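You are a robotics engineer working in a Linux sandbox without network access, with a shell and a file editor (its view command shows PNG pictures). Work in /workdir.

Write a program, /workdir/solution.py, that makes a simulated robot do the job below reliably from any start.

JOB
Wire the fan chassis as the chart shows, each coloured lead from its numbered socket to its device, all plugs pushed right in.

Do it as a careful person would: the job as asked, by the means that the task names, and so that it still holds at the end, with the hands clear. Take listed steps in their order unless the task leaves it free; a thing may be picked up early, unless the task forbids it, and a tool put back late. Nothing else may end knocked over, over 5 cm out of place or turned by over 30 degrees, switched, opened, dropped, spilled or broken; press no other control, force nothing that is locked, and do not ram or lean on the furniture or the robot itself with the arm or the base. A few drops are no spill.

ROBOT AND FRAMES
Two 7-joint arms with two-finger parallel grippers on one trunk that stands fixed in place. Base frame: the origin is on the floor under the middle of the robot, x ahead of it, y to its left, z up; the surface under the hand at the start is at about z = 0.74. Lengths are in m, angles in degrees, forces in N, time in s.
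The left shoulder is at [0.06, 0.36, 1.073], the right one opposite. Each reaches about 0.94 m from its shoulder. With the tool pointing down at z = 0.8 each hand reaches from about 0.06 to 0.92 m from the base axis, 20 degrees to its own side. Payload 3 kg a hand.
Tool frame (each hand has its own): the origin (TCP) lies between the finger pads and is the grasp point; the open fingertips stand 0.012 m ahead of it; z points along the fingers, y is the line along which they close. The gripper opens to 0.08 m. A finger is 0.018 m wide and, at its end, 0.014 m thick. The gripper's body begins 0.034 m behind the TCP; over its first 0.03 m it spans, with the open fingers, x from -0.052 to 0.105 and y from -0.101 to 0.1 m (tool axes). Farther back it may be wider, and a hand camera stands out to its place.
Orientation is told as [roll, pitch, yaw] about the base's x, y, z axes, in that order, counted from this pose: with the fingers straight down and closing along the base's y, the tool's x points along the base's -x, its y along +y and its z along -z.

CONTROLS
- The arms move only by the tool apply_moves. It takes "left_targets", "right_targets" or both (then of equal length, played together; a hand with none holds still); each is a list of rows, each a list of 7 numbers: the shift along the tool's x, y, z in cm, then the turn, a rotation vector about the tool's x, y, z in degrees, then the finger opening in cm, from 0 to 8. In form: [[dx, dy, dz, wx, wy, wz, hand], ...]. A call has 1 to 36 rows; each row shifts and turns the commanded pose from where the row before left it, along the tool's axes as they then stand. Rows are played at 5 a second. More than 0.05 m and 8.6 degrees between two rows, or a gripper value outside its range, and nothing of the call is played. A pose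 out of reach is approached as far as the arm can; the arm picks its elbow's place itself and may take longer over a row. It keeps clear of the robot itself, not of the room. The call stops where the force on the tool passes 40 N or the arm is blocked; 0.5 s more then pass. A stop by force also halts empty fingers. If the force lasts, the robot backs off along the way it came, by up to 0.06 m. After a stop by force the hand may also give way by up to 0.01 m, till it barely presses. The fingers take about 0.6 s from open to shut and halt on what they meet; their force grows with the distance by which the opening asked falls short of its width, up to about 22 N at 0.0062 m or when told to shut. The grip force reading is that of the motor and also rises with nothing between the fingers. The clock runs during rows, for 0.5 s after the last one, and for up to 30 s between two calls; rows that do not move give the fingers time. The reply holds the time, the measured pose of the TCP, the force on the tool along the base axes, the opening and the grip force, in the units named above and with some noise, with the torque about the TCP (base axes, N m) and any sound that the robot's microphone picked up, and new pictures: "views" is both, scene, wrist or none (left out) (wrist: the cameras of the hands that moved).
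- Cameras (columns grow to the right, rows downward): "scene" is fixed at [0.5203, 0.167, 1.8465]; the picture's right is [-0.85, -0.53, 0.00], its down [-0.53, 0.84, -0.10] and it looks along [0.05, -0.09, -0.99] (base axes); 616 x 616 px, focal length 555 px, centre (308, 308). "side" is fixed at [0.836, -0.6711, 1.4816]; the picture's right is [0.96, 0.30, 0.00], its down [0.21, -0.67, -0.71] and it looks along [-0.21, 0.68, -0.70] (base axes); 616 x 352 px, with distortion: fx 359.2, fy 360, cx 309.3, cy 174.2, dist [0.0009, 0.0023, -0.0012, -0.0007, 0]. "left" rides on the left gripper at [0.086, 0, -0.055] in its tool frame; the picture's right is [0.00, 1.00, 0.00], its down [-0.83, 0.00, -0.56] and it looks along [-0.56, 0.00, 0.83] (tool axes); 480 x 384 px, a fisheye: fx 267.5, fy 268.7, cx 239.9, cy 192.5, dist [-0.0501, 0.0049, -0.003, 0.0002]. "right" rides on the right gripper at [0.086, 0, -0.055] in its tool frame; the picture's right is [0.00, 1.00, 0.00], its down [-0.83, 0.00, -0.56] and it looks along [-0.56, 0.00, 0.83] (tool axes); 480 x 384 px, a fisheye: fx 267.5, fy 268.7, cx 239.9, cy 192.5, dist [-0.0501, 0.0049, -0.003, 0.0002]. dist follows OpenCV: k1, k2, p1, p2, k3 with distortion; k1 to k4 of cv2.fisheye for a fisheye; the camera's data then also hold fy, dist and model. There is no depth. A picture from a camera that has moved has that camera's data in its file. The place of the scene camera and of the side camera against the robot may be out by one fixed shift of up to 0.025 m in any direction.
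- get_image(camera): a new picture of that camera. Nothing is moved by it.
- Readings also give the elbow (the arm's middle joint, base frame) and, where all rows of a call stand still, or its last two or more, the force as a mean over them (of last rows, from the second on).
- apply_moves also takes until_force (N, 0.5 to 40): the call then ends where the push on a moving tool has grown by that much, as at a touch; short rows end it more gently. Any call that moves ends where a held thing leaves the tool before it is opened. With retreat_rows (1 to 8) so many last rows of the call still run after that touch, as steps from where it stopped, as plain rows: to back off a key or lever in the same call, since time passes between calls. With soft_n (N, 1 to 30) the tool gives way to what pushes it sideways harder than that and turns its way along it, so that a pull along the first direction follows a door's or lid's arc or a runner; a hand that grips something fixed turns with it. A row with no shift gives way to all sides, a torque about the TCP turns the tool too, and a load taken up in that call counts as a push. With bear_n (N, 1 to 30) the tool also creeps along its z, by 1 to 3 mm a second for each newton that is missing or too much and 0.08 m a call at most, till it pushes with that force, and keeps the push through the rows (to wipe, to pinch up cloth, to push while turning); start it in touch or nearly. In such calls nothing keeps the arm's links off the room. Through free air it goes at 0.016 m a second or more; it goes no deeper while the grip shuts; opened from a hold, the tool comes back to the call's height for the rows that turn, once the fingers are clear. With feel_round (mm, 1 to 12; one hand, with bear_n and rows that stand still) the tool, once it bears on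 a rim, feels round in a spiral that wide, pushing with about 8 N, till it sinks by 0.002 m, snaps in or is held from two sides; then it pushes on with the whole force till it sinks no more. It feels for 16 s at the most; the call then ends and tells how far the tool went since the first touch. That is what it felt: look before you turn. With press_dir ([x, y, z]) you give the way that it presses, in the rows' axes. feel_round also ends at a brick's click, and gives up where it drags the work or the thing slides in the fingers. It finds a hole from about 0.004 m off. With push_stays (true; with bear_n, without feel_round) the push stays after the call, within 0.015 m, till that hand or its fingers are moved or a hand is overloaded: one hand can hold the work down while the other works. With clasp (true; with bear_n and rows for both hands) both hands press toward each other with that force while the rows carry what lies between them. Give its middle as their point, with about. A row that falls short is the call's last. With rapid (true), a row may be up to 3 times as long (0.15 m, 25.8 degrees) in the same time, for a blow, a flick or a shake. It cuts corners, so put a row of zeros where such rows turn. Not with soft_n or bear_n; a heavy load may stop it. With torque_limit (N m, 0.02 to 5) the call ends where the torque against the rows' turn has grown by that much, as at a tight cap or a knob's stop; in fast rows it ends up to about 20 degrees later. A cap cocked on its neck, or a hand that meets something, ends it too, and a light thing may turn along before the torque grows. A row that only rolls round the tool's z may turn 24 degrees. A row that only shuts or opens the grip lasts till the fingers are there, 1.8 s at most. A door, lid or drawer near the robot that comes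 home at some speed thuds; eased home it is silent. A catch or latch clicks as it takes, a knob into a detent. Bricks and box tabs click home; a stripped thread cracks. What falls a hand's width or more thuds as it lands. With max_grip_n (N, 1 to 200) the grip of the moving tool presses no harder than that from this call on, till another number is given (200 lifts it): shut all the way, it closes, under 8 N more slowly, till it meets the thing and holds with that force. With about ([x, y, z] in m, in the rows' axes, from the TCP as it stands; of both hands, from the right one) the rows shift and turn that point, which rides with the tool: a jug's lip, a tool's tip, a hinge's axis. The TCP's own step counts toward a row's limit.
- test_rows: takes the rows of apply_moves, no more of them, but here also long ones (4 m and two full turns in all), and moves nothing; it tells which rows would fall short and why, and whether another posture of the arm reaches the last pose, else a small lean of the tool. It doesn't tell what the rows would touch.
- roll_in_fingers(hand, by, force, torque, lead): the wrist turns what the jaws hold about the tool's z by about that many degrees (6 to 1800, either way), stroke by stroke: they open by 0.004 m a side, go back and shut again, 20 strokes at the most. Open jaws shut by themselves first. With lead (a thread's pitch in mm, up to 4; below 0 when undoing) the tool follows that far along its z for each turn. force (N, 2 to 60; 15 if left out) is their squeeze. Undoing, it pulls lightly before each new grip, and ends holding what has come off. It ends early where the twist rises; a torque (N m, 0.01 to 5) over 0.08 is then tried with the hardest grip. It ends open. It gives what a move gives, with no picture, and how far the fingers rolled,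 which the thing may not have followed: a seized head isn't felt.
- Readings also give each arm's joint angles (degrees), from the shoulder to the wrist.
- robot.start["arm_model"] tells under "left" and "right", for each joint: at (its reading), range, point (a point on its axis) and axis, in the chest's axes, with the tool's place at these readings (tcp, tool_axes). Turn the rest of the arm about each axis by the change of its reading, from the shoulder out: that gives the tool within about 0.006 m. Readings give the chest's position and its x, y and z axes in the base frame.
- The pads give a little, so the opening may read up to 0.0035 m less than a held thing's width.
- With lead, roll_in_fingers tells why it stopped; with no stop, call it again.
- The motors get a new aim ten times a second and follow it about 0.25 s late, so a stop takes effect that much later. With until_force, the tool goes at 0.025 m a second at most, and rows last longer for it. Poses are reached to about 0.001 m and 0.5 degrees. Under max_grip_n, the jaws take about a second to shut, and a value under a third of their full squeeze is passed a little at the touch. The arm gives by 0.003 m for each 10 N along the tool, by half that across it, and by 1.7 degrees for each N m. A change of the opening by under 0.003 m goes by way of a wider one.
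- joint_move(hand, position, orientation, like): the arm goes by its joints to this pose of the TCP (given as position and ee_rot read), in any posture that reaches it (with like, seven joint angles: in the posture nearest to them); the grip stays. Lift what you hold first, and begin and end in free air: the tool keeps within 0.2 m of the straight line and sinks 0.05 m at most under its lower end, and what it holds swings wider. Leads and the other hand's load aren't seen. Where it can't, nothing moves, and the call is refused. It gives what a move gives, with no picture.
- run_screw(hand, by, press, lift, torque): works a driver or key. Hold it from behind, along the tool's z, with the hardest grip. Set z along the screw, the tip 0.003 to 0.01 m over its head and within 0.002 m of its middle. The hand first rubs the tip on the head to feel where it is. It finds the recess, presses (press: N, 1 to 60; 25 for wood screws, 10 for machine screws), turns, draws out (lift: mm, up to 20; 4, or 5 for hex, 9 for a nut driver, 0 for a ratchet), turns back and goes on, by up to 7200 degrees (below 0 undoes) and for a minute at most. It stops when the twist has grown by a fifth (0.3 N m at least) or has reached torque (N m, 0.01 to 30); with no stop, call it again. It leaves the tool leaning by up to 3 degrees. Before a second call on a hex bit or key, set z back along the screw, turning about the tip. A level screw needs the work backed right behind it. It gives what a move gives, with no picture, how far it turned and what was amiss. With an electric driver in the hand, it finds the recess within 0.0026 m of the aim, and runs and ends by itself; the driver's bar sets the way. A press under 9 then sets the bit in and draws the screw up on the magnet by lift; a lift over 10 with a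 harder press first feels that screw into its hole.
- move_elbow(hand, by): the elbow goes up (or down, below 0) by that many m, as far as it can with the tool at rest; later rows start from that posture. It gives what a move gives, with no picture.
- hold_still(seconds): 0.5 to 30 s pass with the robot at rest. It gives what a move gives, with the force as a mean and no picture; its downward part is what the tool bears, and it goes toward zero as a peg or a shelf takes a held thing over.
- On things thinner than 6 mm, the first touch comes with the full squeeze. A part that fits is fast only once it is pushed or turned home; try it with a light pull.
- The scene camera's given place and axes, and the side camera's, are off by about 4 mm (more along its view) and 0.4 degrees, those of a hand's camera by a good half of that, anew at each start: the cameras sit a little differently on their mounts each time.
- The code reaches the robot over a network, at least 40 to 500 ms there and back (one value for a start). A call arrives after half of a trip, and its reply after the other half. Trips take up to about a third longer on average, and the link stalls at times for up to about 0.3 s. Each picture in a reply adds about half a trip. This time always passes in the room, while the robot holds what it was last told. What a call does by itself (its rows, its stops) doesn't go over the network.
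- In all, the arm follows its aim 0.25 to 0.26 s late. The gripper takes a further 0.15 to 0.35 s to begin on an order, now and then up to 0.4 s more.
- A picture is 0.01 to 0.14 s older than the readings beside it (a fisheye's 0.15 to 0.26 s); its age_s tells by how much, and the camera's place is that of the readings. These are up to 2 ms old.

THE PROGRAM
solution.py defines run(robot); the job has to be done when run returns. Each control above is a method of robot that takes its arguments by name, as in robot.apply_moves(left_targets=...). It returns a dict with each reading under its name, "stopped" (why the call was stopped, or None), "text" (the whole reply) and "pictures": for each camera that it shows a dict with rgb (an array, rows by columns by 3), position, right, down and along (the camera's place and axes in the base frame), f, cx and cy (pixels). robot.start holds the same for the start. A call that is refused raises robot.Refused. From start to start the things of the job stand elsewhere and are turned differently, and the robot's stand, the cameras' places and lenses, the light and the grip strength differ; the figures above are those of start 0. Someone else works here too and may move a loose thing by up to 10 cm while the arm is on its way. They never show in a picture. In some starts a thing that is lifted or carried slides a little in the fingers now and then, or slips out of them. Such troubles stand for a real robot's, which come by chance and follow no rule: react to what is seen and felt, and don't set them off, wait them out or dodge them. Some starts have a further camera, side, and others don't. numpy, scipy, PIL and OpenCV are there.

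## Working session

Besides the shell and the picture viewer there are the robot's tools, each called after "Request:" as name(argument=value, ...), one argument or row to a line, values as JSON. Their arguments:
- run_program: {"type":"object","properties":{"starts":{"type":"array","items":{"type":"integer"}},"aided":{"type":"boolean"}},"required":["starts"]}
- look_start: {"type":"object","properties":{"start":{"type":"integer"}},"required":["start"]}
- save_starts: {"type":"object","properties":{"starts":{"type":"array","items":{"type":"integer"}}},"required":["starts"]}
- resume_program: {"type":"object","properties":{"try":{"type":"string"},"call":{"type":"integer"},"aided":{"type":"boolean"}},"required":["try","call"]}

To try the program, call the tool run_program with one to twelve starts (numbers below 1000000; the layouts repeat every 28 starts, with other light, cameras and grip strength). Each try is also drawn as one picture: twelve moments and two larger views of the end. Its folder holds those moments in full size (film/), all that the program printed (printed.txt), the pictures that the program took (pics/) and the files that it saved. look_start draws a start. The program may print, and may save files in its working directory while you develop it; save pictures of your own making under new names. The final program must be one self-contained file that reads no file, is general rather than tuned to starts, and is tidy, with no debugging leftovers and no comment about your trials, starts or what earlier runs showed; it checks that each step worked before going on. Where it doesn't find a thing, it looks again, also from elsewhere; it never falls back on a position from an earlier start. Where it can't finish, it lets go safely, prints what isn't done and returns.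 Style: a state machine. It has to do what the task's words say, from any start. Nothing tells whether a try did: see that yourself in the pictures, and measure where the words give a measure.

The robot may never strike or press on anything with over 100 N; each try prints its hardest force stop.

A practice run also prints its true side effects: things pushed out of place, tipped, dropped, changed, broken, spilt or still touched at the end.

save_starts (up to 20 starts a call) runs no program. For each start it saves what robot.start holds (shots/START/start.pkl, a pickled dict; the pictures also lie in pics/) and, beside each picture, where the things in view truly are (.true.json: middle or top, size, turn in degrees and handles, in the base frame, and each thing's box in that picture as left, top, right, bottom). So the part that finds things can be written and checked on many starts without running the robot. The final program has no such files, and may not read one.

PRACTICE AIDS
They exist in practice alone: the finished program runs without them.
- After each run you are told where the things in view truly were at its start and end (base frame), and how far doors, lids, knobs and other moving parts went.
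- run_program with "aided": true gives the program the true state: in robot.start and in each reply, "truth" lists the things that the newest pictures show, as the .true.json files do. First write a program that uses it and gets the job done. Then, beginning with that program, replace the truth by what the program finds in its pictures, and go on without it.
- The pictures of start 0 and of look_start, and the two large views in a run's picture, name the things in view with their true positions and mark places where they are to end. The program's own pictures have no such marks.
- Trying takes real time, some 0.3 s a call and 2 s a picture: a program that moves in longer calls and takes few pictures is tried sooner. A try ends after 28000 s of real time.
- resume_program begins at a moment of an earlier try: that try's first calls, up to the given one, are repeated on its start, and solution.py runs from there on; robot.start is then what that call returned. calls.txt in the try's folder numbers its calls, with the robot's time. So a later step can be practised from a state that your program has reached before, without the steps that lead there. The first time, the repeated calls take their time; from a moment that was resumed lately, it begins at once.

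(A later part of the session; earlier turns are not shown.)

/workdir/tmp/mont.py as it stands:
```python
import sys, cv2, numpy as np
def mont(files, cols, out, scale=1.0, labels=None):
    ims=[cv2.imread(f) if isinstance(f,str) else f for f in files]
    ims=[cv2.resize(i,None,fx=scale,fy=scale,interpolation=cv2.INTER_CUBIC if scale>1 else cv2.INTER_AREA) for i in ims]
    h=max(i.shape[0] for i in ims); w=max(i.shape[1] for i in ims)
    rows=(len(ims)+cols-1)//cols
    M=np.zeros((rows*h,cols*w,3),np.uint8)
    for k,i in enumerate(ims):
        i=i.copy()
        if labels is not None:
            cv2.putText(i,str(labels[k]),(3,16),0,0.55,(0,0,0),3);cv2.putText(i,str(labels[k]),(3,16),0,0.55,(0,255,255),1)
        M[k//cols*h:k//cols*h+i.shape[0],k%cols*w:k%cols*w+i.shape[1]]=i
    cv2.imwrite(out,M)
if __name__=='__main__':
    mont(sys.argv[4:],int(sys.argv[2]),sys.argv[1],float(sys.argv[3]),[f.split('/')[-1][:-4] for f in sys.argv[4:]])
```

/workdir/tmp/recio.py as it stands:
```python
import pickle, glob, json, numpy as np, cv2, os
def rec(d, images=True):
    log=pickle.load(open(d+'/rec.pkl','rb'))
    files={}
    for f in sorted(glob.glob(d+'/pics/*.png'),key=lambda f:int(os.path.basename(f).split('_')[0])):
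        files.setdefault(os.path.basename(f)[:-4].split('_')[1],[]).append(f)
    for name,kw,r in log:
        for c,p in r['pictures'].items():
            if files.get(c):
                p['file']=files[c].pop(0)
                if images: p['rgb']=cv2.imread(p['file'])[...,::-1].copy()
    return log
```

```bash
cd /workdir && cat src/40_arms.py src/50_bench.py
```

```text
# ---------------------------------------------------------------- moving the arms

UPPER_ARM, FOREARM, FOREARM_KINK = 0.3266, 0.3928, np.radians(12.1)
WRIST_OFFSET, WRIST_TO_TCP = 0.088, 0.207
ROW_TURN, ROWS_PER_CALL = 8.0, 36
WIDE_OPEN = 0.08


class Setback(Exception):
    """A step didn't work out; the hand has to let go and the bench be surveyed anew."""


class Arm:
    def __init__(self, side, start):
        self.side, self.sign = side, 1 if side == "left" else -1
        model = start["arm_model"][side]
        self.shoulder = np.add(start["chest position"], np.dot(model["point"][0], start["chest axes"]))
        self.roll_range = np.array(model["range"][6])
        self.opening = WIDE_OPEN
        self.read(start)
        picture = start["pictures"][side]
        camera = pose(picture["position"])
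        axes = np.column_stack([picture["right"], picture["down"], picture["along"]])
        camera[:3, :3] = Rotation.from_matrix(axes).as_matrix()
        self.mount, self.calibrations = inverse(self.tool) @ camera, []

    def read(self, reply):
        self.tool = tool_pose(reply[self.side + "_position"], *reply[self.side + "_ee_rot"][::-1])
        self.width = reply[self.side + "_grip_width"]
        self.force = np.array(reply.get(self.side + "_mean force", reply[self.side + "_wrist_force"]))

    def view(self, reply):
        """The hand camera's picture; each one with wide open fingers refines the camera's place."""
        view = View(reply["pictures"][self.side], self.tool, self.width, self.mount)
        if self.opening == WIDE_OPEN and len(self.calibrations) < 4 and calibrate_on_fingers(view):
            self.calibrations.append(view.mount)
            self.mount = np.mean(self.calibrations, 0)
        return view

    def posture(self, tool):
        """The wrist's distance from the shoulder and the last joint's angle, with the elbow up."""
        along = tool[:3, 2]
        flange = tool[:3, 3] - WRIST_TO_TCP * along - self.shoulder
        forearm = flange
        for _ in range(3):
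            outward = unit(forearm - along * (forearm @ along))
            wrist = flange - WRIST_OFFSET * outward
            stretch = np.linalg.norm(wrist)
            bend = np.arccos(min((stretch ** 2 + FOREARM ** 2 - UPPER_ARM ** 2) / (2 * stretch * FOREARM), 1))
            rise = np.arcsin(wrist[2] / stretch) - bend - FOREARM_KINK
            forearm = np.append(unit(wrist[:2]) * np.cos(rise), np.sin(rise))
        roll = np.degrees(np.arctan2(-outward @ tool[:3, 1], -outward @ tool[:3, 0]))
        return stretch, wrap(self.sign * roll, self.roll_range.mean())

    def reaches(self, tool, spare=0.0):
        stretch, roll = self.posture(tool)
        return 0.25 < stretch < 0.711 - spare and self.roll_range[0] + 4 < roll < self.roll_range[1] - 4

    def coordinates(self, tool):
        """Place, yaw, pitch and roll, with the yaw counted the way the wrist has to turn to it."""
        roll, pitch, yaw = Rotation.from_matrix((tool @ FINGERS_DOWN)[:3, :3]).as_euler("xyz", degrees=True)
        x, y, _ = tool[:3, 3] - self.shoulder
        middle = np.degrees(np.arctan2(y, x)) + self.sign * self.posture(tool)[1]
        return np.array([*tool[:3, 3], wrap(yaw, middle), pitch, roll])

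    def rows(self, waypoints, step, at_least=1):
        """Shifts and turns through the waypoints, none longer than a step."""
        points = np.array([self.coordinates(tool) for tool in (self.tool, *waypoints)])
        legs = np.abs(np.diff(points, axis=0))
        turns = legs[:, 3] + np.linalg.norm(legs[:, 4:], axis=1)
        counts = 1 + np.maximum(np.linalg.norm(legs[:, :3], axis=1) / step, turns / ROW_TURN).astype(int)
        counts = np.maximum(counts, counts * at_least // max(counts.sum(), 1))
        poses = [self.tool] + [tool_pose(point[:3], *point[3:])
                               for start, end, count in zip(points, points[1:], counts)
                               for point in np.linspace(start, end, count + 1)[1:]]
        changes = [inverse(before) @ after for before, after in zip(poses, poses[1:])]
        return [[*(100 * change[:3, 3]), *Rotation.from_matrix(change[:3, :3]).as_rotvec(degrees=True)]
                for change in changes]


class Arms:
    """Both arms, moved through waypoints in the base frame."""

    def __init__(self, robot):
        self.robot = robot
        self.both = [Arm(side, robot.start) for side in ("left", "right")]
        self.snaps = 0

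    def other(self, arm):
        return self.both[arm is self.both[0]]

    def move(self, ways, step=0.045, rest=0, look=False, **options):
        """Play the waypoints of one or both arms and `rest` rows more; return the last reply."""
        longest = max(len(arm.rows(waypoints, step)) for arm, waypoints in ways.items())
        rows = {arm: arm.rows(waypoints, step, longest) for arm, waypoints in ways.items()}
        count = longest + max(rest, 2 * look)
        for first in range(0, count, ROWS_PER_CALL):
            last = min(first + ROWS_PER_CALL, count)
            for arm, own in rows.items():
                options[arm.side + "_targets"] = [[*map(float, row), float(100 * arm.opening)]
                                                  for row in (own + [[0] * 6] * count)[first:last]]
            if look and last == count:
                options["views"] = "wrist"
            reply = self.robot.apply_moves(**options)
            for arm in self.both:
                arm.read(reply)
            self.snaps += sum(line.startswith("heard") and "snap" in line for line in reply["text"].splitlines())
            if reply["stopped"] and "until_force" not in options:
                raise Setback(reply["stopped"])
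            if reply["stopped"]:
                break
        return reply

    def look(self, ways, **options):
        reply = self.move(ways, look=True, **options)
        return [arm.view(reply) for arm in ways]

    def grip(self, arm, opening):
        arm.opening = opening
        self.move({arm: []}, rest=2)


# ---------------------------------------------------------------- what lies on the bench

SEATED = -PLUG_BODY[1, 0]   # a plug's x in the chassis frame when it is right in
HAND_POINTS = np.vstack([
    grid((-0.016, 0, 0.016), np.linspace(-0.096, 0.096, 33), [-0.035]),   # body, lower side
    grid((-0.026, 0.026), np.linspace(-0.104, 0.104, 21), [-0.046]),      # body, flanks
    grid((-0.052, -0.040), (-0.018, 0, 0.018), [-0.044]),                 # block on its front
    grid((0.072, 0.086, 0.100), (-0.018, 0, 0.018), [-0.050])])           # camera


def finger_points(opening):
    levels = ((FINGER_TIP, FINGER_THICKNESS), (0.004, 0.015), (-0.006, 0.021), (-0.020, 0.027))
    return np.vstack([grid(np.linspace(-FINGER_HALF_WIDTH, FINGER_HALF_WIDTH, 3),
                           sign * (opening / 2 + np.linspace(0, thickness, 3)), [z])
                      for sign in (-1, 1) for z, thickness in levels])


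class Bench:
    """What the pictures have shown of the chassis and the plugs."""

    def __init__(self):
        self.chassis = None
        self.marks = socket_marks()
        self.views = []
        self.loose = []
        self.inserted = {}

    def local(self, frame):
        return inverse(self.chassis) @ frame

    def in_socket(self, name, out=0.0):
        """The pose of a plug that is `out` short of being right in."""
        return self.chassis @ pose((SEATED - out, SOCKETS[name], 0))

    def lying(self, distance, y, yaw):
        """The pose of a plug on the bench, at a distance from the chassis's front."""
        return self.chassis @ pose((-distance, y, PLUG_BODY[1, 2] - SOCKET_HEIGHT), yaw)

    def track_chassis(self, views, needed):
        """Follow a small shift of the chassis; tell whether enough of its marks were found."""
        frame, count = refine_chassis(views, self.chassis, self.marks.values(), 0.007)
        if count >= needed:
            self.chassis = frame
        return count >= needed

    def locate_chassis(self, views):
        if self.chassis is not None and self.track_chassis(views, 6):
            return True
        rough = find_chassis(views)
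        if rough is None:
            return False
        self.chassis = rough
        return self.track_chassis(views, 4)

    def survey(self, views):
        """Find the chassis and the plugs anew; tell whether the chassis was found."""
        if not self.locate_chassis(views):
            return False
        self.marks = label_marks(views, self.chassis) | self.marks
        self.views = views
        sightings = []
        for view in views:
            allowed = view.clear_of_hand & ~view.silhouette(self.chassis, CHASSIS_BOXES)
            sightings += [plug for colour in CHART if self.free_sockets(colour)
                          for plug in find_plugs(view, colour, allowed) if self.local(plug.pose)[0, 3] < 0.12]
        plugs = distinct(sightings, lambda plug: plug.score - apart(plug.pose, plug.views[0].pose))
        for plug in plugs:
            plug.pose, share = fit_plug(plug.views, plug.colour, plug.pose, (0.003, 0.003, 0.0005, 8, 2, 2))
            plug.score += share
        plugs.sort(key=lambda plug: -plug.score)
        self.loose = [plug for colour in CHART for plug in
                      [plug for plug in plugs if plug.colour == colour][:len(self.free_sockets(colour))]]
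        return True

    def free_sockets(self, colour):
        return [name for name in CHART[colour] if name not in self.inserted]

    def clearance(self, tool, opening, target=None):
        """How far the hand stays from the chassis, the bench and all plugs but the target."""
        body = transform(tool, HAND_POINTS)
        points = np.vstack([body, transform(tool, finger_points(opening))])
        local = transform(inverse(self.chassis), points)
        gaps = [body[:, 2].min() - BENCH_Z - 2 * CABLE_THICKNESS]
        gaps += [box_distance(local, box).min() for box in CHASSIS_BOXES]
        gaps += [box_distance(transform(inverse(plug.pose), points), PLUG_HULL).min()
                 for plug in (*self.loose, *self.inserted.values())
                 if plug is not target and apart(plug.pose, tool) < 0.14]
        return min(gaps)

    def clutter(self, points, colours):
        """How much of the given colours the nearest view of these points shows there."""
        for view in sorted(self.views, key=lambda view: np.linalg.norm(view.place - points[0])):
            if view.shows(points):
                return sum(view.sample(view.colours[colour], points[None]).mean() for colour in colours)
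        return 0.3
```

```bash
cd /workdir && cat src/60_plan.py src/70_machine.py; cat tmp/trace.py
```

```text
# ---------------------------------------------------------------- planning

LANE = 0.125       # distance from the chassis's front at which leads are drawn along it
STAND_OFF = 0.030  # how far out a plug is held for the last look at its socket
MARGIN = 0.002


def level(frame):
    return pose(frame[:3, 3], heading(frame))


@dataclass(frozen=True)
class Grasp:
    """A way to take a plug by its sides, with the ends of the fingers."""
    pitch: float   # leaning back over the cable, which adds reach
    roll: float    # leaning sideways, which lifts one end of the hand over the chassis
    skew: float    # turned against the plug, which the closing fingers then swing round
    back: float    # behind the middle of the plug's body
    play: float    # room between the plug and each open finger

    @property
    def cost(self):
        return (0.02 * abs(self.pitch - 6) + 0.08 * abs(self.roll) + 0.02 * abs(wrap(2 * self.skew) / 2)
                + 100 * abs(self.back - 0.002) + 200 * (0.0045 - self.play))

    @property
    def opening(self):
        skew = np.radians(self.skew)
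        return 2 * (PLUG_BODY[1, 1] / abs(np.cos(skew)) + FINGER_HALF_WIDTH * abs(np.tan(skew)) + self.play)

    @cached_property
    def on_plug(self):
        """The tool in the plug's frame. Upright fingers stay above any cable beside the plug."""
        tool = pose((-self.back, 0, 0), self.skew, 0, self.roll) @ tool_pose((0, 0, 0), 0, -self.pitch)
        tool = tool @ pose((0, 0, -FINGER_TIP))
        lowest = PLUG_BODY[0, 2] + (0 if self.roll else CABLE_THICKNESS - 0.0001 * self.pitch)
        return raised(tool, lowest - transform(tool, finger_points(self.opening))[:, 2].min())

    @cached_property
    def holding(self):
        """The tool in the plug's frame, once the plug has settled between the fingers."""
        return Grasp(self.pitch, 0, 180 * round(self.skew / 180), self.back, self.play).on_plug


GRASPS = sorted((Grasp(*values) for values in itertools.product(
    (0, 6, 14, 22), (0, -8, 8, -12, 12, -15, 15), (0, -15, 15, -30, 30, 180, 155, 205),
    (0.002, 0.006), (0.0045, 0.0025))), key=lambda grasp: grasp.cost)
PLAIN_GRASPS = [Grasp(pitch, 0, 0, 0.002, 0.0045) for pitch in (6, 14, 22)]


@dataclass
class Errand:
    """A plug, the socket it belongs in, and how it is to be taken."""
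    plug: Plug
    socket: str
    arm: Arm = None
    grasp: Grasp = None
    cost: float = np.inf

    @property
    def partner(self):
        return next(name for name in CHART[self.plug.colour] if name != self.socket)

    @property
    def side(self):
        """1 for the left one of the lead's two sockets, -1 for the right one."""
        return 1 if SOCKETS[self.socket] > SOCKETS[self.partner] else -1

    @property
    def tool(self):
        return level(self.plug.pose) @ self.grasp.on_plug


class Planner:
    def __init__(self, bench, arms):
        self.bench, self.arms = bench, arms
        self.failures = []

    def swing(self, errand, plug):
        """By how much a plug is turned from its socket, counted the way that leaves no loop in the cable."""
        return wrap(heading(self.bench.local(plug)), 120 * errand.side)

    def turns_freely(self, errand, arm, plug, goal, holding):
        """Whether the wrist can take a held plug to a goal the way round that its cable needs."""
        wrist = arm.coordinates(goal @ holding)[3] - arm.coordinates(plug @ holding)[3]
        return abs(wrist - self.swing(errand, goal) + self.swing(errand, plug)) < 90

    def can_insert(self, errand, arm, plug, holding, spare=0.0):
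        """Whether an arm that holds the plug this way can bring it from where it is right into its socket."""
        seated, before = (self.bench.in_socket(errand.socket, out) for out in (0, STAND_OFF))
        return (holding[0, 0] < 0 and arm.reaches(seated @ holding, spare) and arm.reaches(before @ holding)
                and self.turns_freely(errand, arm, plug, seated, holding)
                and self.bench.clearance(seated @ holding, 0.020, errand.plug) > 0.001)

    def choose_grasp(self, errand, arms):
        """Give the errand its cheapest arm and grasp; its cost stays infinite if there is none."""
        plug, errand.cost = level(errand.plug.pose), np.inf
        failed = [grasp for place, grasp in self.failures if apart(place, plug) < 0.015]
        for grasp in GRASPS:
            cost = grasp.cost + sum(1.5 + (grasp.skew == old.skew) + (grasp.back == old.back) for old in failed)
            if cost >= errand.cost:
                continue
            tool = plug @ grasp.on_plug
            if self.bench.clearance(tool, grasp.opening, errand.plug) < MARGIN:
                continue
            under_fingers = transform(tool, finger_points(grasp.opening))
            under_fingers = under_fingers[finger_points(0)[:, 2] == FINGER_TIP]
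            under_fingers[:, 2] = BENCH_Z + CABLE_THICKNESS
            cost += (8 if grasp.roll else 3) * self.bench.clutter(under_fingers, set(CHART) - {errand.plug.colour})
            for arm in arms:
                if cost < errand.cost and arm.reaches(tool, 0.003):
                    direct = self.can_insert(errand, arm, tool @ inverse(grasp.holding), grasp.holding, 0.006)
                    total = cost + 3 * (not direct) + 0.5 * arm.posture(tool)[0]
                    if total < errand.cost:
                        errand.arm, errand.grasp, errand.cost = arm, grasp, total

    def errand_for(self, plug):
        """A plug that points to the left goes into the left socket, so that the cable doesn't cross itself."""
        pointing = self.bench.local(plug.pose)[1, 0]
        return Errand(plug, max(self.bench.free_sockets(plug.colour), key=lambda name: SOCKETS[name] * pointing))

    def drawbacks(self, errand):
        """Leads are best finished once begun, pulled rather than pushed, and not laid over loose plugs."""
        if errand.partner in self.bench.inserted:
            return -6.0
        backward = errand.side * (self.bench.local(errand.plug.pose)[1, 3] - SOCKETS[errand.socket])
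        low, high = sorted(SOCKETS[name] for name in CHART[errand.plug.colour])
        places = [self.bench.local(plug.pose)[:2, 3] for plug in self.bench.loose
                  if plug.colour != errand.plug.colour]
        covered = sum(ramp(-x, 0.17, 0.09) for x, y in places if low - 0.03 < y < high + 0.03)
        return 25 * max(backward - 0.05, 0) + 1.5 * covered

    def next_errand(self):
        best, best_cost = None, np.inf
        for errand in sorted(map(self.errand_for, self.bench.loose), key=self.drawbacks):
            if self.drawbacks(errand) < best_cost:
                self.choose_grasp(errand, self.arms.both)
                cost = self.drawbacks(errand) + errand.cost
                if cost < best_cost:
                    best, best_cost = errand, cost
        return best

    def resting_place(self, errand, plug, holding):
        """Where to lay a held plug so that one of the arms can take it from there into its socket."""
        arm, bench, best, best_cost = errand.arm, self.bench, None, np.inf
        around = grid(np.linspace(-0.03, 0.03, 13), np.linspace(-0.024, 0.024, 13), [-0.003])
        for distance, y in grid((0.12, 0.135, 0.15, 0.165), np.arange(-0.45, 0.46, 0.025)):
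            spot = bench.lying(distance, y, 85 * errand.side)
            tethered = errand.partner in bench.inserted
            if (tethered and apart(spot, bench.in_socket(errand.partner)) > CABLE_LENGTH
                    or not arm.reaches(spot @ holding, 0.005)
                    or not self.turns_freely(errand, arm, plug, spot, holding)
                    or bench.clearance(spot @ holding, 0.026, errand.plug) < 0.006):
                continue
            short_of_socket = errand.side * (SOCKETS[errand.socket] - y)
            cost = (apart(spot, plug) + 2 * abs(short_of_socket - 0.08)
                    + 6 * bench.clutter(transform(spot, around), set(CHART) - {errand.plug.colour}))
            if cost < best_cost:
                cost += sum(2 * (not self.leads_on(errand, spot @ pose(yaw=spring))) for spring in (-15, 15))
            if cost < best_cost:
                best, best_cost = spot, cost
        return best

    def leads_on(self, errand, plug):
        return any(arm.reaches(plug @ grasp.on_plug, 0.02) and self.can_insert(errand, arm, plug, grasp.holding, 0.006)
                   for arm in self.arms.both for grasp in PLAIN_GRASPS)

    def route(self, errand, plug, goal):
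        """Poses of a carried plug, from above where it lay to above the goal."""
        bench, route = self.bench, []
        (x, y), goal_y = bench.local(plug)[:2, 3], bench.local(goal)[1, 3]
        swing = self.swing(errand, plug)
        if -x < 0.06:
            route.append(bench.lying(0.09, y, swing))
        if errand.partner in bench.inserted:
            if abs(swing) > 165:
                route.append(bench.lying(0.2, SOCKETS[errand.partner] + 0.12 * errand.side, 125 * errand.side))
        elif errand.side * (goal_y - y) > 0.09 and bench.local(goal)[0, 3] > -0.1:
            route.append(bench.lying(LANE, goal_y - 0.06 * errand.side, 80 * errand.side))
        return [raised(frame, plug[2, 3] - frame[2, 3]) for frame in (*route, goal)]


# ---------------------------------------------------------------- the state machine

HOVER = 0.06
SQUEEZE, EMPTY_BELOW = 0.007, 0.009
SQUARE_WIDTH = (0.0132, 0.0156)   # the opening's reading with a plug flat between the pads
RELEASE_OPENING = 0.023
PUSH_FORCES = (13, 19, 25)
MAX_ROUNDS = 16
# Where the hands go to survey the bench: distance from the chassis's front, to the side, height.
VIEWPOINTS = ((0.20, 0.24, 0.24), (0.24, 0.38, 0.26), (0.16, 0.16, 0.20), (0.29, 0.26, 0.30))


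class State(Enum):
    SURVEY = auto()
    CHOOSE = auto()
    APPROACH = auto()
    TAKE = auto()
    CARRY = auto()
    PUSH = auto()
    LAY_DOWN = auto()
    LET_GO = auto()
    FINISH = auto()
    DONE = auto()


class Wiring:
    def __init__(self, robot):
        self.robot = robot
        self.arms = Arms(robot)
        self.bench = Bench()
        self.planner = Planner(self.bench, self.arms)
        self.errand = None
        self.holding = None
        self.rounds = self.fruitless_looks = 0

    def run(self):
        self.bench.locate_chassis([arm.view(self.robot.start) for arm in self.arms.both])
        state = State.SURVEY
        while state is not State.DONE:
            try:
                state = getattr(self, state.name.lower())()
            except (Setback, self.robot.Refused) as trouble:
                print(f"{state.name}: {trouble}")
                state = State.LET_GO

    @property
    def arm(self):
        return self.errand.arm

    @property
    def held(self):
        """The pose of the plug in the fingers."""
        return self.arm.tool @ inverse(self.holding)

    def survey(self):
        distance, aside, height = VIEWPOINTS[self.fruitless_looks % len(VIEWPOINTS)]
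        ways = {}
        for arm in self.arms.both:
            arm.opening = WIDE_OPEN
            ways[arm] = [self.bench.chassis @ tool_pose((-distance, arm.sign * aside, height - SOCKET_HEIGHT))]
        self.bench.survey(self.arms.look(ways))
        return State.CHOOSE

    def choose(self):
        self.rounds += 1
        if len(self.bench.inserted) == len(SOCKETS) or self.rounds > MAX_ROUNDS:
            return State.FINISH
        self.errand = self.planner.next_errand()
        if self.errand is None:
            self.fruitless_looks += 1
            return State.SURVEY if self.fruitless_looks < len(VIEWPOINTS) else State.FINISH
        self.fruitless_looks = 0
        return State.APPROACH

    def approach(self):
        arm, plug, idle = self.arm, self.errand.plug, self.arms.other(self.arm)
        self.planner.failures.append((plug.pose, self.errand.grasp))
        arm.opening = 0.05
        self.arms.move({arm: [raised(self.errand.tool, 0.11)], idle: [tool_pose((0.45, 0.55 * idle.sign, 1.0))]})
        view, = self.arms.look({arm: [raised(self.errand.tool, HOVER)]})
        near = [found for found in find_plugs(view, plug.colour, view.clear_of_hand)
                if apart(found.pose, plug.pose) < 0.025]
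        if not near:
            raise Setback(f"the {plug.colour} plug isn't where it was seen")
        frame, share = fit_plug([view], plug.colour, near[0].pose, (0.003, 0.003, 0.0015, 8, 4, 4))
        plug.pose = frame
        self.bench.views.append(view)
        self.planner.failures.pop()
        self.planner.choose_grasp(self.errand, [arm])
        self.planner.failures.append((plug.pose, self.errand.grasp))
        if self.errand.cost == np.inf:
            raise Setback(f"the {plug.colour} plug can't be taken as it lies")
        return State.TAKE

    def take(self):
        arm, grasp, tool = self.arm, self.errand.grasp, self.errand.tool
        arm.opening = grasp.opening
        self.arms.move({arm: [raised(tool, 0.016)]}, step=0.02, rest=2)
        self.arms.move({arm: [raised(tool, -0.003 if grasp.roll else 0)]}, step=0.003, until_force=4)
        if arm.tool[2, 3] - tool[2, 3] > 0.0035:
            raise Setback("the fingers came down on something")
        arm.opening = SQUEEZE
        self.arms.move({arm: [raised(arm.tool, -0.0015 if grasp.roll else 0)]}, rest=4)
        if arm.width < EMPTY_BELOW:
            raise Setback("the fingers closed on nothing")
        self.holding = grasp.holding
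        view, = self.arms.look({arm: [raised(arm.tool, HOVER)]}, step=0.02)
        self.gauge_hold(view)
        square = SQUARE_WIDTH[0] < arm.width < SQUARE_WIDTH[1]
        if square and self.planner.can_insert(self.errand, arm, self.held, self.holding):
            return State.CARRY
        return State.LAY_DOWN

    def gauge_hold(self, view):
        frame, share = fit_plug([view], self.errand.plug.colour, self.held, (0.003, 0.0002, 0.002, 0.5, 4, 0.5))
        self.holding = inverse(frame) @ self.arm.tool

    def carry(self):
        arm, errand = self.arm, self.errand
        before = self.bench.in_socket(errand.socket, STAND_OFF)
        route = [*self.planner.route(errand, self.held, before), before]
        view, = self.arms.look({arm: [frame @ self.holding for frame in route]}, step=0.025)
        if arm.width < EMPTY_BELOW:
            raise Setback("the plug slipped out of the fingers")
        if not self.bench.track_chassis([view], 1):
            raise Setback("the chassis isn't where it was seen")
        self.gauge_hold(view)
        return State.PUSH

    def push(self):
        arm, socket = self.arm, self.errand.socket
        snaps = self.arms.snaps
        self.arms.move({arm: [self.bench.in_socket(socket, 0.014) @ self.holding]}, step=0.008, rest=1)
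        for force in PUSH_FORCES:
            self.arms.move({arm: [self.bench.in_socket(socket, -0.006) @ self.holding]}, step=0.0012,
                           until_force=force)
            out = SEATED - self.bench.local(self.held)[0, 3]
            if out > 0.007:
                self.arms.move({arm: [self.bench.in_socket(socket, STAND_OFF) @ self.holding]}, step=0.008)
                self.arms.move({arm: [raised(arm.tool, 0.03)]}, step=0.008)
                return State.LAY_DOWN
            if self.arms.snaps > snaps:
                break
        self.bench.inserted[socket] = Plug(self.errand.plug.colour, self.bench.in_socket(socket), 1.0)
        return State.LET_GO

    def lay_down(self):
        arm = self.arm
        spot = self.planner.resting_place(self.errand, self.held, self.holding)
        if spot is None:
            raise Setback("there is no place to lay the plug")
        route = [*self.planner.route(self.errand, self.held, spot), raised(spot, 0.012)]
        self.arms.move({arm: [frame @ self.holding for frame in route]}, step=0.025)
        self.arms.move({arm: [spot @ self.holding]}, step=0.003, until_force=3)
        return State.LET_GO

    def let_go(self):
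        arm = self.arm
        if arm.opening < RELEASE_OPENING:
            self.arms.grip(arm, RELEASE_OPENING)
        self.arms.move({arm: [raised(arm.tool, max(BENCH_Z + 0.12 - arm.tool[2, 3], 0.01))]}, step=0.025)
        return State.SURVEY

    def finish(self):
        for colour, names in CHART.items():
            for name in self.bench.free_sockets(colour):
                print(f"Not done: the {colour} lead isn't in socket {name}.")
        return State.DONE


def run(robot):
    Wiring(robot).run()

# ---- development trace ----
import time as _time
def _truth():
    for n,k,r in reversed(_REC.log):
        if r.get('pictures'): return r.get('truth') or []
    return []
def _vs_truth(colour,frame):
    T=[t for t in _truth() if t['name']==colour+' plug']
    if not T: return ''
    t=min(T,key=lambda t:np.linalg.norm(t['centre']-frame[:3,3]))
    e=inverse(pose(t['centre'],t.get('yaw',0)+90)@pose((-0.001,0,0)))@frame
    return 'err %s %.0f tilt %s'%((1000*e[:3,3]).round(1),heading(e),t.get('tilt'))
def _eul(f): return Rotation.from_matrix(f[:3,:3]).as_euler('xyz',degrees=True).round(1)
def _loc(s,f):
    l=s.bench.local(f); return '%.0f,%.0f,%.0f'%(-100*l[0,3],100*l[1,3],heading(l))
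def _wrapstate(name):
    f=getattr(Wiring,name)
    def g(s):
        t=_time.process_time(); n0=len(_REC.log)
        try: return f(s)
        finally:
            e=s.errand; m=''
            try:
                if name=='survey': m='%s %.2f '%(s.bench.chassis[:2,3],heading(s.bench.chassis))+' '.join('%s:%s(%.1f)'%(p.colour[:3],_loc(s,p.pose),p.score) for p in s.bench.loose)+' in '+' '.join('%s:%.1f'%(k,1000*(SEATED-s.bench.local(p.pose)[0,3])) for k,p in s.bench.inserted.items())
                elif name in('choose','approach') and e: m='%s %s->%s %s %s cost %.1f z %.1f %s %s'%(e.plug.colour,_loc(s,e.plug.pose),e.socket,e.arm and e.arm.side,e.grasp and tuple(getattr(e.grasp,k) for k in('pitch','roll','skew','back','play')),e.cost,1000*(e.plug.pose[2,3]-0.746),_eul(e.plug.pose)[:2],_vs_truth(e.plug.colour,e.plug.pose))
                elif s.holding is not None and name!='let_go':
                    m='w %.1f hold %s %s F %s '%(1000*s.arm.width,(1000*s.holding[:3,3]).round(1),_eul(s.holding@FINGERS_DOWN),(s.arm.force@s.bench.chassis[:3,:3]).round(0))
                    m+='at %s'%(1000*(inverse(s.bench.in_socket(e.socket))@s.held)[:3,3]).round(1) if name=='push' else _loc(s,s.held)+' '+_vs_truth(e.plug.colour,s.held)
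            except Exception as x: m+=' ?'+repr(x)
            snd=[l[7:] for n,k,r in _REC.log[n0:] for l in r.get('text','').split('\n') if l.startswith('heard')]+['REACH' for n,k,r in _REC.log[n0:] if 'out of reach' in r.get('text','')]
            clock=[r['clock'] for n,k,r in _REC.log if 'clock' in r][-1]
            if m or snd: print('%.0fs(%.1f)'%(clock,_time.process_time()-t),name,m,*snd)
    setattr(Wiring,name,g)
for _s in State:
    if _s.name!='DONE': _wrapstate(_s.name.lower())
```

```bash
cd /workdir && cat tmp/devwrap.py; cat tmp/dv.py; ls runs; ls runs/012_start0; cut -c1-230 runs/012_start0/log.txt | head -90
```

```text
# ---- development recorder ----
import pickle as _pk, io as _io, sys as _sys, traceback as _tb
class _Rec:
    def __init__(s, robot):
        s._r=robot; s.start=robot.start; s.Refused=robot.Refused; s.log=[]; s._put('start',{},robot.start)
    def _put(s,name,kw,r):
        d={k:v for k,v in r.items() if k!='pictures'}
        d['pictures']={c:{**{k:v for k,v in p.items() if k!='rgb'},'png':0} for c,p in (r.get('pictures') or {}).items()}
        s.log.append((name,kw,d))
    def __getattr__(s,name):
        f=getattr(s._r,name)
        def g(**kw):
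            r=f(**kw); s._put(name,kw,r); return r
        return g
_run=run
def run(robot):
    global print, _REC
    rec=_REC=_Rec(robot); out=[]
    import builtins
    def print(*a,**k):
        out.append('[%d] '%(len(rec.log)-1)+' '.join(str(x) for x in a))
    np.set_printoptions(precision=4,suppress=True,linewidth=200)
    try:
        _run(rec)
    except Exception:
        out.append(_tb.format_exc()); builtins.print('CRASH')
    finally:
        open('log.txt','w').write('\n'.join(out)+'\n')
        for _,_,d in rec.log:
            for p in d['pictures'].values(): p.pop('png')
        _pk.dump(rec.log,open('rec.pkl','wb'))
        builtins.print('\n'.join(out[-2:])[-400:])
from core import *
import core, re, glob, sys, os
from recio import rec
from mont import mont
np.set_printoptions(precision=1,suppress=True,linewidth=200)
class Run:
    def __init__(s,name):
        s.d='runs/'+name; s.L=rec(s.d,False); s.lines=open(s.d+'/log.txt').read().split('\n'); s.arms={x:Arm(x,s.L[0][2]) for x in('left','right')}
        for x,a in s.arms.items():
            for i in [0]+s.calls('survey')[:3]: s.view(i,x)
            a.opening=0
    def view(s,i,side=None):
        r=s.L[i][2]; side=side or [x for x in r['pictures'] if x in s.arms][0]; p=r['pictures'][side]
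        a=s.arms[side]; a.read(r); v=a.view({'pictures':{side:{**p,'rgb':cv2.imread(p['file'])[...,::-1].copy()}}}); v.side=side; return v
    def calls(s,state):
        return [int(m[1]) for l in s.lines if (m:=re.match(r'\[(\d+)\] \S+ '+state+' ',l)) and s.L[int(m[1])][2]['pictures']]
    def truth(s,i,near,colour=None):
        T=[t for t in s.L[i][2].get('truth',[]) if t['name'].endswith((colour or '')+' plug')]
        t=min(T,key=lambda t:np.linalg.norm(t['centre']-near[:3,3]))
        return t['name'].split()[0],pose(t['centre'],t['yaw']+90,90-t['tilt'])@pose((-0.001,0,0))
def draw_box(im,view,frame,box,k,o,col=(0,255,255)):
    c=corners(box); p=(view.project(transform(frame,c))-o+0.5)*k-0.5
    for i in range(8):
        for j in range(i):
            if (c[i]!=c[j]).sum()==1: cv2.line(im,tuple(np.rint(p[i]).astype(int)),tuple(np.rint(p[j]).astype(int)),col,1)
def crop(view,centre,half,k):
    o=np.rint(centre).astype(int)-half; im=cv2.copyMakeBorder(view.rgb[...,::-1].astype(np.uint8),200,200,200,200,0)
    return cv2.resize(im[o[1]+200:o[1]+200+2*half,o[0]+200:o[0]+200+2*half],None,fx=k,fy=k,interpolation=cv2.INTER_CUBIC),o
003_start0
004_start0
005_start0
006_start0
007_start0
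008_start0
009_start0
010_start0
011_start0
012_start0
012_start16
calls.txt
film
film.png
log.txt
pics
printed.txt
rec.pkl
solution.py
[1] 2s(0.7) survey [0.7529 0.1362] 9.65 red:13,29,81(2.0) red:22,-1,-104(1.9) blu:23,-34,-100(1.9) blu:16,-3,78(1.9) whi:12,-19,66(1.7) whi:25,-49,-112(1.6) yel:9,-1,-102(1.9) yel:3,31,81(1.9) bla:16,38,79(2.0) bla:16,6,-94(1.9) i
[1] 2s(0.1) choose blue 16,-3,78->FAN A left (6, 0, -15, 0.002, 0.0045) cost 0.6 z -0.7 [-1.3 -1.1] err [-2.1  0.9 -0.7] -0 tilt 90
[3] 8s(0.2) approach blue 16,-3,78->FAN A left (6, 0, -15, 0.002, 0.0045) cost 0.6 z -1.3 [-0.6 -1. ] err [ 1.1  0.9 -1.3] -0 tilt 90
[7] 16s(0.1) take w 14.3 hold [-2.3 -0.7  9.3] [ 0.3 -3.9  0.1] F [0. 0. 0.] 17,-3,63 err [ 0.6  1.3 -1.8] -1 tilt 90
[8] 22s(0.1) carry w 14.3 hold [ 1.2 -0.6  8.9] [ 0.2  3.9 -0.1] F [ 0.  0. -0.] 4,24,-0 err [-1.3  0.9 -1. ] -1 tilt 88
[12] 30s(0.0) push w 14.3 hold [ 1.2 -0.6  8.9] [ 0.2  3.9 -0.1] F [1. 1. 0.] at [-29.8  -0.   30.5]
[14] 36s(0.2) lay_down w 14.3 hold [ 1.2 -0.6  8.9] [ 0.2  3.9 -0.1] F [0. 0. 1.] 12,43,86 err [-74.  187.4 -34. ] 85 tilt 88
[17] 43s(0.8) survey [0.753  0.1364] 9.75 red:13,29,82(1.9) red:22,-1,-104(1.9) blu:12,43,80(1.9) blu:18,11,-101(1.9) whi:13,-19,65(1.7) whi:26,-48,-111(1.6) yel:9,-1,-102(2.0) yel:3,31,80(1.9) bla:16,38,79(1.9) bla:16,6,-94(1.9) 
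[17] 43s(1.3) choose red 22,-1,-104->1 left (6, 0, 0, 0.002, 0.0045) cost 0.2 z -0.6 [1.9 1.5] err [-0.2  0.  -0.6] 0 tilt 90
[19] 51s(0.1) approach red 22,-1,-105->1 left (6, 0, 0, 0.002, 0.0045) cost 0.5 z -2.1 [ 1.6 -2.6] err [ 0.7 -0.1 -2.1] 0 tilt 90
[23] 59s(0.1) take w 14.3 hold [-0.5  0.4  9.5] [-0.2 -5.4 -0.1] F [-0.  0.  0.] 22,-1,-105 err [-0.1 -0.5 -0.6] 0 tilt 90
[24] 63s(0.1) carry w 14.3 hold [ 1.5 -0.6  9.3] [ 0.  -4.4  0.8] F [ 0. -0. -0.] 4,7,-0 err [-2.1  0.3 -0.2] -0 tilt 89
[26] 69s(0.0) push w 14.3 hold [ 1.5 -0.6  9.3] [ 0.  -4.4  0.8] F [-2. -0.  1.] at [-1.5 -0.7 -0. ] snap
[29] 76s(0.7) survey [0.7535 0.1359] 9.74 red:13,28,73(1.9) blu:12,43,80(2.0) blu:15,11,-97(1.6) whi:12,-19,68(1.7) whi:26,-48,-113(1.6) yel:3,31,81(2.0) yel:9,-1,-101(1.9) bla:16,38,89(2.0) bla:15,6,-103(1.9) in 1:-0.6
[29] 76s(0.2) choose red 13,28,73->24 V left (6, 0, 0, 0.002, 0.0045) cost 0.9 z -0.1 [-0.6 -0.3] err [-1.4  0.3 -0.1] -1 tilt 90
[31] 83s(0.2) approach red 13,29,74->24 V left (6, 0, 0, 0.002, 0.0045) cost 0.8 z -0.6 [ 1.7 -0.5] err [-0.6  1.  -0.6] -0 tilt 90
[33] 87s(0.0) take w 23.8 hold [ 1.5 -0.6  9.3] [ 0.  -4.4  0.8] F [-0. -0.  2.] 13,28,73 err [-5.1  0.7  4.2] -1 tilt 90
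[33] TAKE: the fingers came down on something
[35] 93s(0.6) survey [0.753  0.1361] 9.74 red:13,28,72(1.9) blu:12,43,78(2.0) blu:15,11,-98(1.7) whi:12,-19,66(1.7) whi:26,-48,-112(1.6) yel:9,-1,-102(1.9) yel:3,31,79(1.9) bla:16,38,89(1.9) bla:15,6,-102(1.9) in 1:-1.1
[35] 93s(0.2) choose red 13,28,72->24 V left (0, 0, 30, 0.006, 0.0045) cost 2.9 z -0.0 [-0.3 -0.1] err [-1.4  0.3 -0. ] -1 tilt 90
[37] 100s(0.3) approach red 13,29,74->24 V left (6, 0, 15, 0.006, 0.0045) cost 2.9 z -2.1 [-0.7 -0.3] err [ 0.8  0.8 -2.1] 1 tilt 90
[39] 104s(0.0) take w 29.0 hold [ 1.5 -0.6  9.3] [ 0.  -4.4  0.8] F [ 1. -1. -0.] 13,28,88 err [-7.8  1.1  3.3] 15 tilt 90
[39] TAKE: the fingers came down on something
[41] 109s(0.7) survey [0.7532 0.1362] 9.76 red:13,28,70(1.9) blu:12,43,78(2.0) blu:15,11,-99(1.7) whi:13,-19,65(1.8) whi:26,-48,-112(1.6) yel:9,-1,-102(1.9) yel:3,31,79(1.9) bla:16,38,90(1.9) bla:15,6,-103(1.9) in 1:-0.9
[41] 109s(0.2) choose red 13,28,70->24 V left (6, 0, -15, 0.002, 0.0045) cost 5.2 z -0.0 [-1.  -0.1] err [-1.2  0.4 -0. ] -2 tilt 90
[43] 115s(0.4) approach red 13,29,72->24 V left (6, 0, -30, 0.002, 0.0045) cost 5.3 z -2.2 [-0.5 -0.9] err [ 1.4 -0.1 -2.2] -1 tilt 90
[47] 124s(0.1) take w 14.6 hold [-4.9 -1.2 10.8] [ 0.3 -6.7  0.3] F [ 0. -0.  0.] 13,29,41 err [ 0.2  0.5 -0.6] -1 tilt 92
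[48] 127s(0.1) carry w 14.6 hold [-2.1 -0.5 11.6] [ 0.2 -2.2 -0.3] F [ 0.  0. -0.] 4,15,0 err [-0.9  0.2 -0.1] -1 tilt 93
[50] 134s(0.0) push w 14.6 hold [-2.1 -0.5 11.6] [ 0.2 -2.2 -0.3] F [ 0.  0. -1.] at [-1.1  0.4 -0.6] snap
[53] 140s(0.6) survey [0.7527 0.1358] 9.71 blu:12,40,82(1.9) blu:14,9,-117(1.7) whi:12,-19,65(1.9) whi:26,-48,-112(1.6) yel:9,-1,-101(1.9) yel:3,31,79(1.9) bla:16,35,97(2.0) bla:13,3,-102(1.9) in 1:-1.3 24 V:-1.8
[53] 140s(1.2) choose blue 14,9,-117->2 left (6, 0, 0, 0.002, 0.0045) cost 0.9 z -0.1 [-0.1  0.1] err [ 0.4 -0.6 -1.1] -3 tilt 85
[55] 147s(0.2) approach blue 14,9,-117->2 left (6, 0, 0, 0.002, 0.0045) cost 0.8 z -1.7 [-3.  2.] err [ 2.4 -0.2 -2.7] -4 tilt 85
[57] 151s(0.0) take w 23.5 hold [-2.1 -0.5 11.6] [ 0.2 -2.2 -0.3] F [ 1. -0.  0.] 14,9,-117 err [1.3 0.8 5.2] -3 tilt 85
[57] TAKE: the fingers came down on something
[59] 158s(0.6) survey [0.7528 0.1361] 9.72 blu:12,40,82(1.9) blu:15,9,-115(1.5) whi:12,-19,65(1.7) whi:26,-48,-111(1.6) yel:9,-1,-102(1.9) yel:3,31,79(1.9) bla:16,35,101(1.9) bla:13,4,-102(1.8) in 1:-1.2 24 V:-1.8
[59] 158s(1.3) choose white 12,-19,65->3 left (0, 0, 0, 0.002, 0.0045) cost 0.5 z 0.6 [-0.1 -0.9] err [-2.1  1.2  0.6] -1 tilt 90
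[61] 164s(0.2) approach white 12,-19,66->3 left (0, 0, 0, 0.002, 0.0045) cost 0.5 z 0.7 [-0.  -0.5] err [-1.1  1.3  0.7] -0 tilt 90
[65] 173s(0.1) take w 14.7 hold [-3.7 -1.3 12.7] [0.4 0.6 0.4] F [-0. -0.  0.] 12,-19,65 err [ 0.4  1.  -1.4] 0 tilt 90
[66] 178s(0.1) carry w 14.7 hold [-2.7 -0.6 12.1] [0.1 1.3 0.1] F [ 0. -0. -0.] 4,-0,1 err [-0.4  1.1 -0.6] -1 tilt 89
[69] 186s(0.0) push w 14.7 hold [-2.7 -0.6 12.1] [0.1 1.3 0.1] F [ 1.  1. -0.] at [ 0.7 -0.1  0. ] snap
[72] 193s(0.6) survey [0.7528 0.1359] 9.69 blu:12,40,82(1.9) blu:15,9,-117(1.7) whi:19,-23,-106(1.9) yel:3,31,80(1.9) yel:9,-1,-99(1.8) bla:16,35,101(2.0) bla:13,4,-101(1.9) in 1:-1.2 24 V:-1.7 3:-1.1
[72] 193s(0.0) choose white 19,-23,-106->TEMP left (6, 0, 0, 0.002, 0.0045) cost 0.3 z 0.0 [ 0.4 -1.1] err [ 1.5 -0.1  0. ] -0 tilt 90
[74] 200s(0.2) approach white 18,-23,-106->TEMP left (6, 0, 0, 0.002, 0.0045) cost 0.5 z 0.1 [ 0.  -1.2] err [-1.3 -0.1  0.1] -0 tilt 90
[78] 209s(0.1) take w 14.2 hold [-5.1  0.7 13.4] [-0.3 -3.4 -0.3] F [ 0.  0. -0.] 19,-23,-106 err [ 2.6 -1.  -1.1] -0 tilt 90
[79] 213s(0.1) carry w 14.2 hold [-1.3 -0.3 13.1] [-0.   3.8  0.5] F [ 0. -1. -1.] 5,-14,-1 err [ 0.6  0.  -0.2] -0 tilt 88
[83] 221s(0.0) push w 14.1 hold [-1.3 -0.3 13.1] [-0.   3.8  0.5] F [-0.  0. -1.] at [-29.2  -0.1  28.5]
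[85] 228s(0.2) lay_down w 14.1 hold [-1.3 -0.3 13.1] [-0.   3.8  0.5] F [-1. -0.  1.] 15,-5,-85 err [-105.1   86.6  -34.1] -84 tilt 88
[88] 235s(0.7) survey [0.7533 0.1362] 9.75 blu:12,40,82(2.0) blu:15,9,-116(1.4) whi:17,-6,-65(1.8) yel:3,31,80(1.9) yel:9,-1,-102(1.9) bla:16,36,102(1.9) bla:13,4,-101(1.6) in 1:-0.7 24 V:-1.3 3:-0.5
[88] 235s(0.0) choose white 17,-6,-65->TEMP left (6, 0, 0, 0.002, 0.0045) cost 0.3 z -0.9 [0.9 0.5] err [ 0.6 -0.7 -0.9] 0 tilt 90
[90] 242s(0.2) approach white 17,-6,-65->TEMP left (6, 0, 0, 0.002, 0.0045) cost 0.3 z 0.6 [-1.2  0.4] err [-1.9 -0.4  0.6] -0 tilt 90
[94] 250s(0.1) take w 14.1 hold [-7.4  0.4 13.8] [-0.2  0.4 -0.4] F [-0.  0. -0.] 16,-6,-64 err [ 2.4 -0.2 -1.7] 0 tilt 90
[95] 254s(0.1) carry w 14.1 hold [-4.2 -0.3 12.5] [0.1 9.4 0.4] F [-0. -0. -1.] 5,-14,-1 err [1.5 0.2 1.1] -0 tilt 84
[99] 260s(0.0) push w 14.1 hold [-4.2 -0.3 12.5] [0.1 9.4 0.4] F [-0. -0. -0.] at [-30.6  -0.6  30.4] REACH
[101] 266s(0.2) lay_down w 14.1 hold [-4.2 -0.3 12.5] [0.1 9.4 0.4] F [-0. -0.  1.] 12,-7,-85 err [-73.1  65.7 -31.3] -85 tilt 84
[104] 274s(0.6) survey [0.7532 0.1361] 9.69 blu:12,40,83(1.9) blu:15,9,-117(1.7) whi:12,-8,-45(1.8) yel:3,31,81(2.0) yel:9,-1,-101(1.9) bla:16,35,102(1.9) bla:13,4,-102(1.6) in 1:-0.8 24 V:-1.3 3:-0.6
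[104] 274s(0.0) choose white 12,-8,-45->TEMP left (6, 0, 0, 0.002, 0.0045) cost 0.3 z -0.8 [-2.4  0.2] err [ 1.3 -2.  -0.8] -0 tilt 90
[106] 281s(0.2) approach white 12,-7,-45->TEMP left (6, 0, 0, 0.002, 0.0045) cost 0.3 z 0.6 [-0.4 -1.3] err [-1.4 -0.1  0.6] -0 tilt 90
[110] 290s(0.1) take w 14.7 hold [-5.   0.2 11.5] [-0.2  3.3 -0.3] F [-0.  0.  0.] 12,-7,-45 err [ 1.3 -0.5 -0.7] 0 tilt 90
[112] 295s(0.2) lay_down w 14.7 hold [-5.   0.2 11.5] [-0.2  3.3 -0.3] F [-1.  1.  0.] 15,-5,-85 err [-34.2  -3.6 -60.1] -41 tilt 90
[115] 302s(0.8) survey [0.7524 0.1362] 9.64 blu:12,40,82(2.0) blu:15,9,-117(1.5) whi:15,-5,-64(1.8) yel:3,31,81(1.9) yel:9,-1,-102(1.8) bla:16,35,100(2.0) bla:13,4,-101(1.7) in 1:-1.5 24 V:-1.9 3:-1.4
[115] 302s(0.0) choose white 15,-5,-64->TEMP left (6, 0, 0, 0.002, 0.0045) cost 0.4 z -1.1 [-2.8 -0.8] err [ 0.6 -1.7 -1.1] 0 tilt 90
[117] 308s(0.2) approach white 15,-5,-65->TEMP left (6, 0, 0, 0.002, 0.0045) cost 0.3 z 0.8 [-0.   0.6] err [-0.7 -0.4  0.8] -0 tilt 90
[121] 316s(0.1) take w 14.4 hold [-1.6  0.3 11.5] [-0.3  1.9  0.3] F [ 0. -0. -0.] 15,-5,-65 err [ 0.2 -0.  -0.7] -0 tilt 91
[122] 320s(0.1) carry w 14.4 hold [ 1.1 -0.   9.5] [-0.1 11.2  0.9] F [ 0.  0. -0.] 4,-14,-1 err [-0.6  0.2  1.9] -0 tilt 84
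[126] 326s(0.0) push w 14.4 hold [ 1.1 -0.   9.5] [-0.1 11.2  0.9] F [0. 0. 0.] at [-29.1   0.6  28.4] REACH REACH
[128] 332s(0.2) lay_down w 14.4 hold [ 1.1 -0.   9.5] [-0.1 11.2  0.9] F [0. 0. 1.] 12,-5,-85 err [-77.5  87.6 -29.3] -85 tilt 84
[131] 339s(0.8) survey [0.7536 0.1356] 9.74 blu:12,40,83(2.0) blu:15,9,-117(1.6) whi:12,-5,-52(1.9) yel:3,31,80(2.0) yel:9,-1,-102(1.9) bla:16,35,102(2.0) bla:13,4,-101(1.8) in 1:-0.5 24 V:-1.1 3:-0.3
[131] 339s(0.0) choose white 12,-5,-52->TEMP left (6, 0, 0, 0.002, 0.0045) cost 0.3 z -1.1 [-2.  -0.2] err [ 1.1 -1.9 -1.1] -1 tilt 90
[133] 345s(0.2) approach white 12,-5,-51->TEMP left (6, 0, 0, 0.002, 0.0045) cost 0.3 z 0.9 [-0.3 -0.6] err [-1.8 -0.6  0.9] -0 tilt 90
[137] 353s(0.1) take w 14.3 hold [-4.3  0.2 12.7] [-0.1  0.1  0.1] F [-0. -0. -0.] 12,-5,-51 err [ 0.9 -0.1 -0.6] -0 tilt 90
[138] 356s(0.1) carry w 14.3 hold [-1.  -0.2 12.7] [-0.1  7.3  0.6] F [-0.  0. -0.] 4,-14,-0 err [-0.9  0.2 -0.3] -1 tilt 84
[142] 364s(0.0) push w 14.3 hold [-1.  -0.2 12.7] [-0.1  7.3  0.6] F [ 0.  1. -0.] at [-29.9   0.5  30.5] REACH
[144] 370s(0.2) lay_down w 14.3 hold [-1.  -0.2 12.7] [-0.1  7.3  0.6] F [ 0. -0.  1.] 13,-8,-85 err [-92.4  65.4 -33.5] -86 tilt 84
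[147] 377s(0.6) survey [0.7533 0.136 ] 9.69 blu:12,40,83(1.9) blu:15,9,-115(1.5) whi:13,-8,-55(1.8) yel:3,31,79(2.0) yel:9,-1,-101(1.9) bla:16,36,100(2.0) bla:13,4,-100(1.5) in 1:-0.7 24 V:-1.2 3:-0.5
[147] 377s(0.1) choose white 13,-8,-55->TEMP left (6, 0, 15, 0.006, 0.0045) cost 2.5 z -0.4 [-1.6  0.4] err [ 0.9 -1.2 -0.4] -0 tilt 90
[149] 383s(0.2) approach white 13,-8,-54->TEMP left (6, 0, 15, 0.006, 0.0045) cost 2.5 z -0.3 [0.3 1.2] err [ 0.1  0.2 -0.3] 0 tilt 90
[153] 391s(0.1) take w 14.4 hold [-10.5  -0.3  12.8] [ 0.1 -3.4 -0.3] F [-0. -1. -0.] 13,-8,-39 err [ 3.  -0.1 -0.7] -1 tilt 90
[154] 394s(0.1) carry w 14.3 hold [-10.2  -0.2  10.8] [ 0.1  0.4 -0.2] F [ 0.  0. -0.] 4,-14,-0 err [3.6 0.2 1.3] -1 tilt 87
[158] 404s(0.0) push w 14.4 hold [-10.2  -0.2  10.8] [ 0.1  0.4 -0.2] F [-19.   1.   4.] at [-0.6 -1.3  0.2]
[161] 411s(0.6) survey [0.7532 0.1353] 9.68 blu:12,40,82(2.0) blu:15,9,-117(1.6) yel:3,31,80(1.9) yel:9,-1,-101(1.8) bla:16,35,102(1.9) bla:13,4,-101(1.8) in 1:-0.9 24 V:-1.4 3:-0.7 TEMP:-1.0
[161] 411s(1.7) choose black 13,4,-101->FAN B right (6, 0, 30, 0.002, 0.0045) cost 1.2 z -0.9 [1.2 1.5] err [ 1.6  0.1 -0.9] 1 tilt 90
[163] 420s(0.4) approach black 13,4,-99->FAN B right (6, 0, 30, 0.002, 0.0045) cost 1.1 z -1.1 [5.1 0.1] err [ 0.2 -0.3 -1.1] 2 tilt 90
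[167] 428s(0.1) take w 14.4 hold [-7.4  0.1  8.8] [ 0.1 -5.1 -0.1] F [0. 0. 0.] 13,4,-69 err [-1.9 -0.4 -1. ] -0 tilt 89
[168] 434s(0.1) carry w 14.4 hold [-3.2 -0.4  4.1] [ 0.2 -6.3  0.2] F [-0.  0. -0.] 4,-27,0 err [-5.9  0.   4. ] -1 tilt 88
[172] 442s(0.0) push w 14.4 hold [-3.2 -0.4  4.1] [ 0.2 -6.3  0.2] F [ 0. -0. -1.] at [-31.3  -1.1  31. ]
[174] 448s(0.3) lay_down w 14.4 hold [-3.2 -0.4  4.1] [ 0.2 -6.3  0.2] F [1. 0. 0.] 12,-33,-85 err [-85.6 -56.7 -32. ] -86 tilt 88
[177] 454s(0.5) survey [0.7529 0.1362] 9.70 blu:11,28,90(2.0) blu:12,-4,-93(1.8) yel:3,31,79(1.9) yel:9,-1,-102(1.7) bla:12,-33,-79(1.9) bla:11,-1,88(1.8) in 1:-1.1 24 V:-1.6 3:-0.9 TEMP:-1.1
[177] 454s(0.9) choose blue 11,28,90->FAN A left (6, 0, 0, 0.002, 0.0045) cost 0.2 z -0.1 [-0.8  0.4] err [-0.5  0.4 -0.1] 1 tilt 90
[179] 462s(0.1) approach blue 11,29,90->FAN A left (6, 0, 0, 0.002, 0.0045) cost 0.3 z -1.7 [-2.6 -0.1] err [ 1.4  0.9 -1.7] 0 tilt 90
[183] 470s(0.0) take w 14.7 hold [-2.6 -1.2 10.7] [ 0.4 -4.   0.4] F [0. 0. 0.] 11,29,89 err [ 2.1  0.7 -2. ] -0 tilt 90
```

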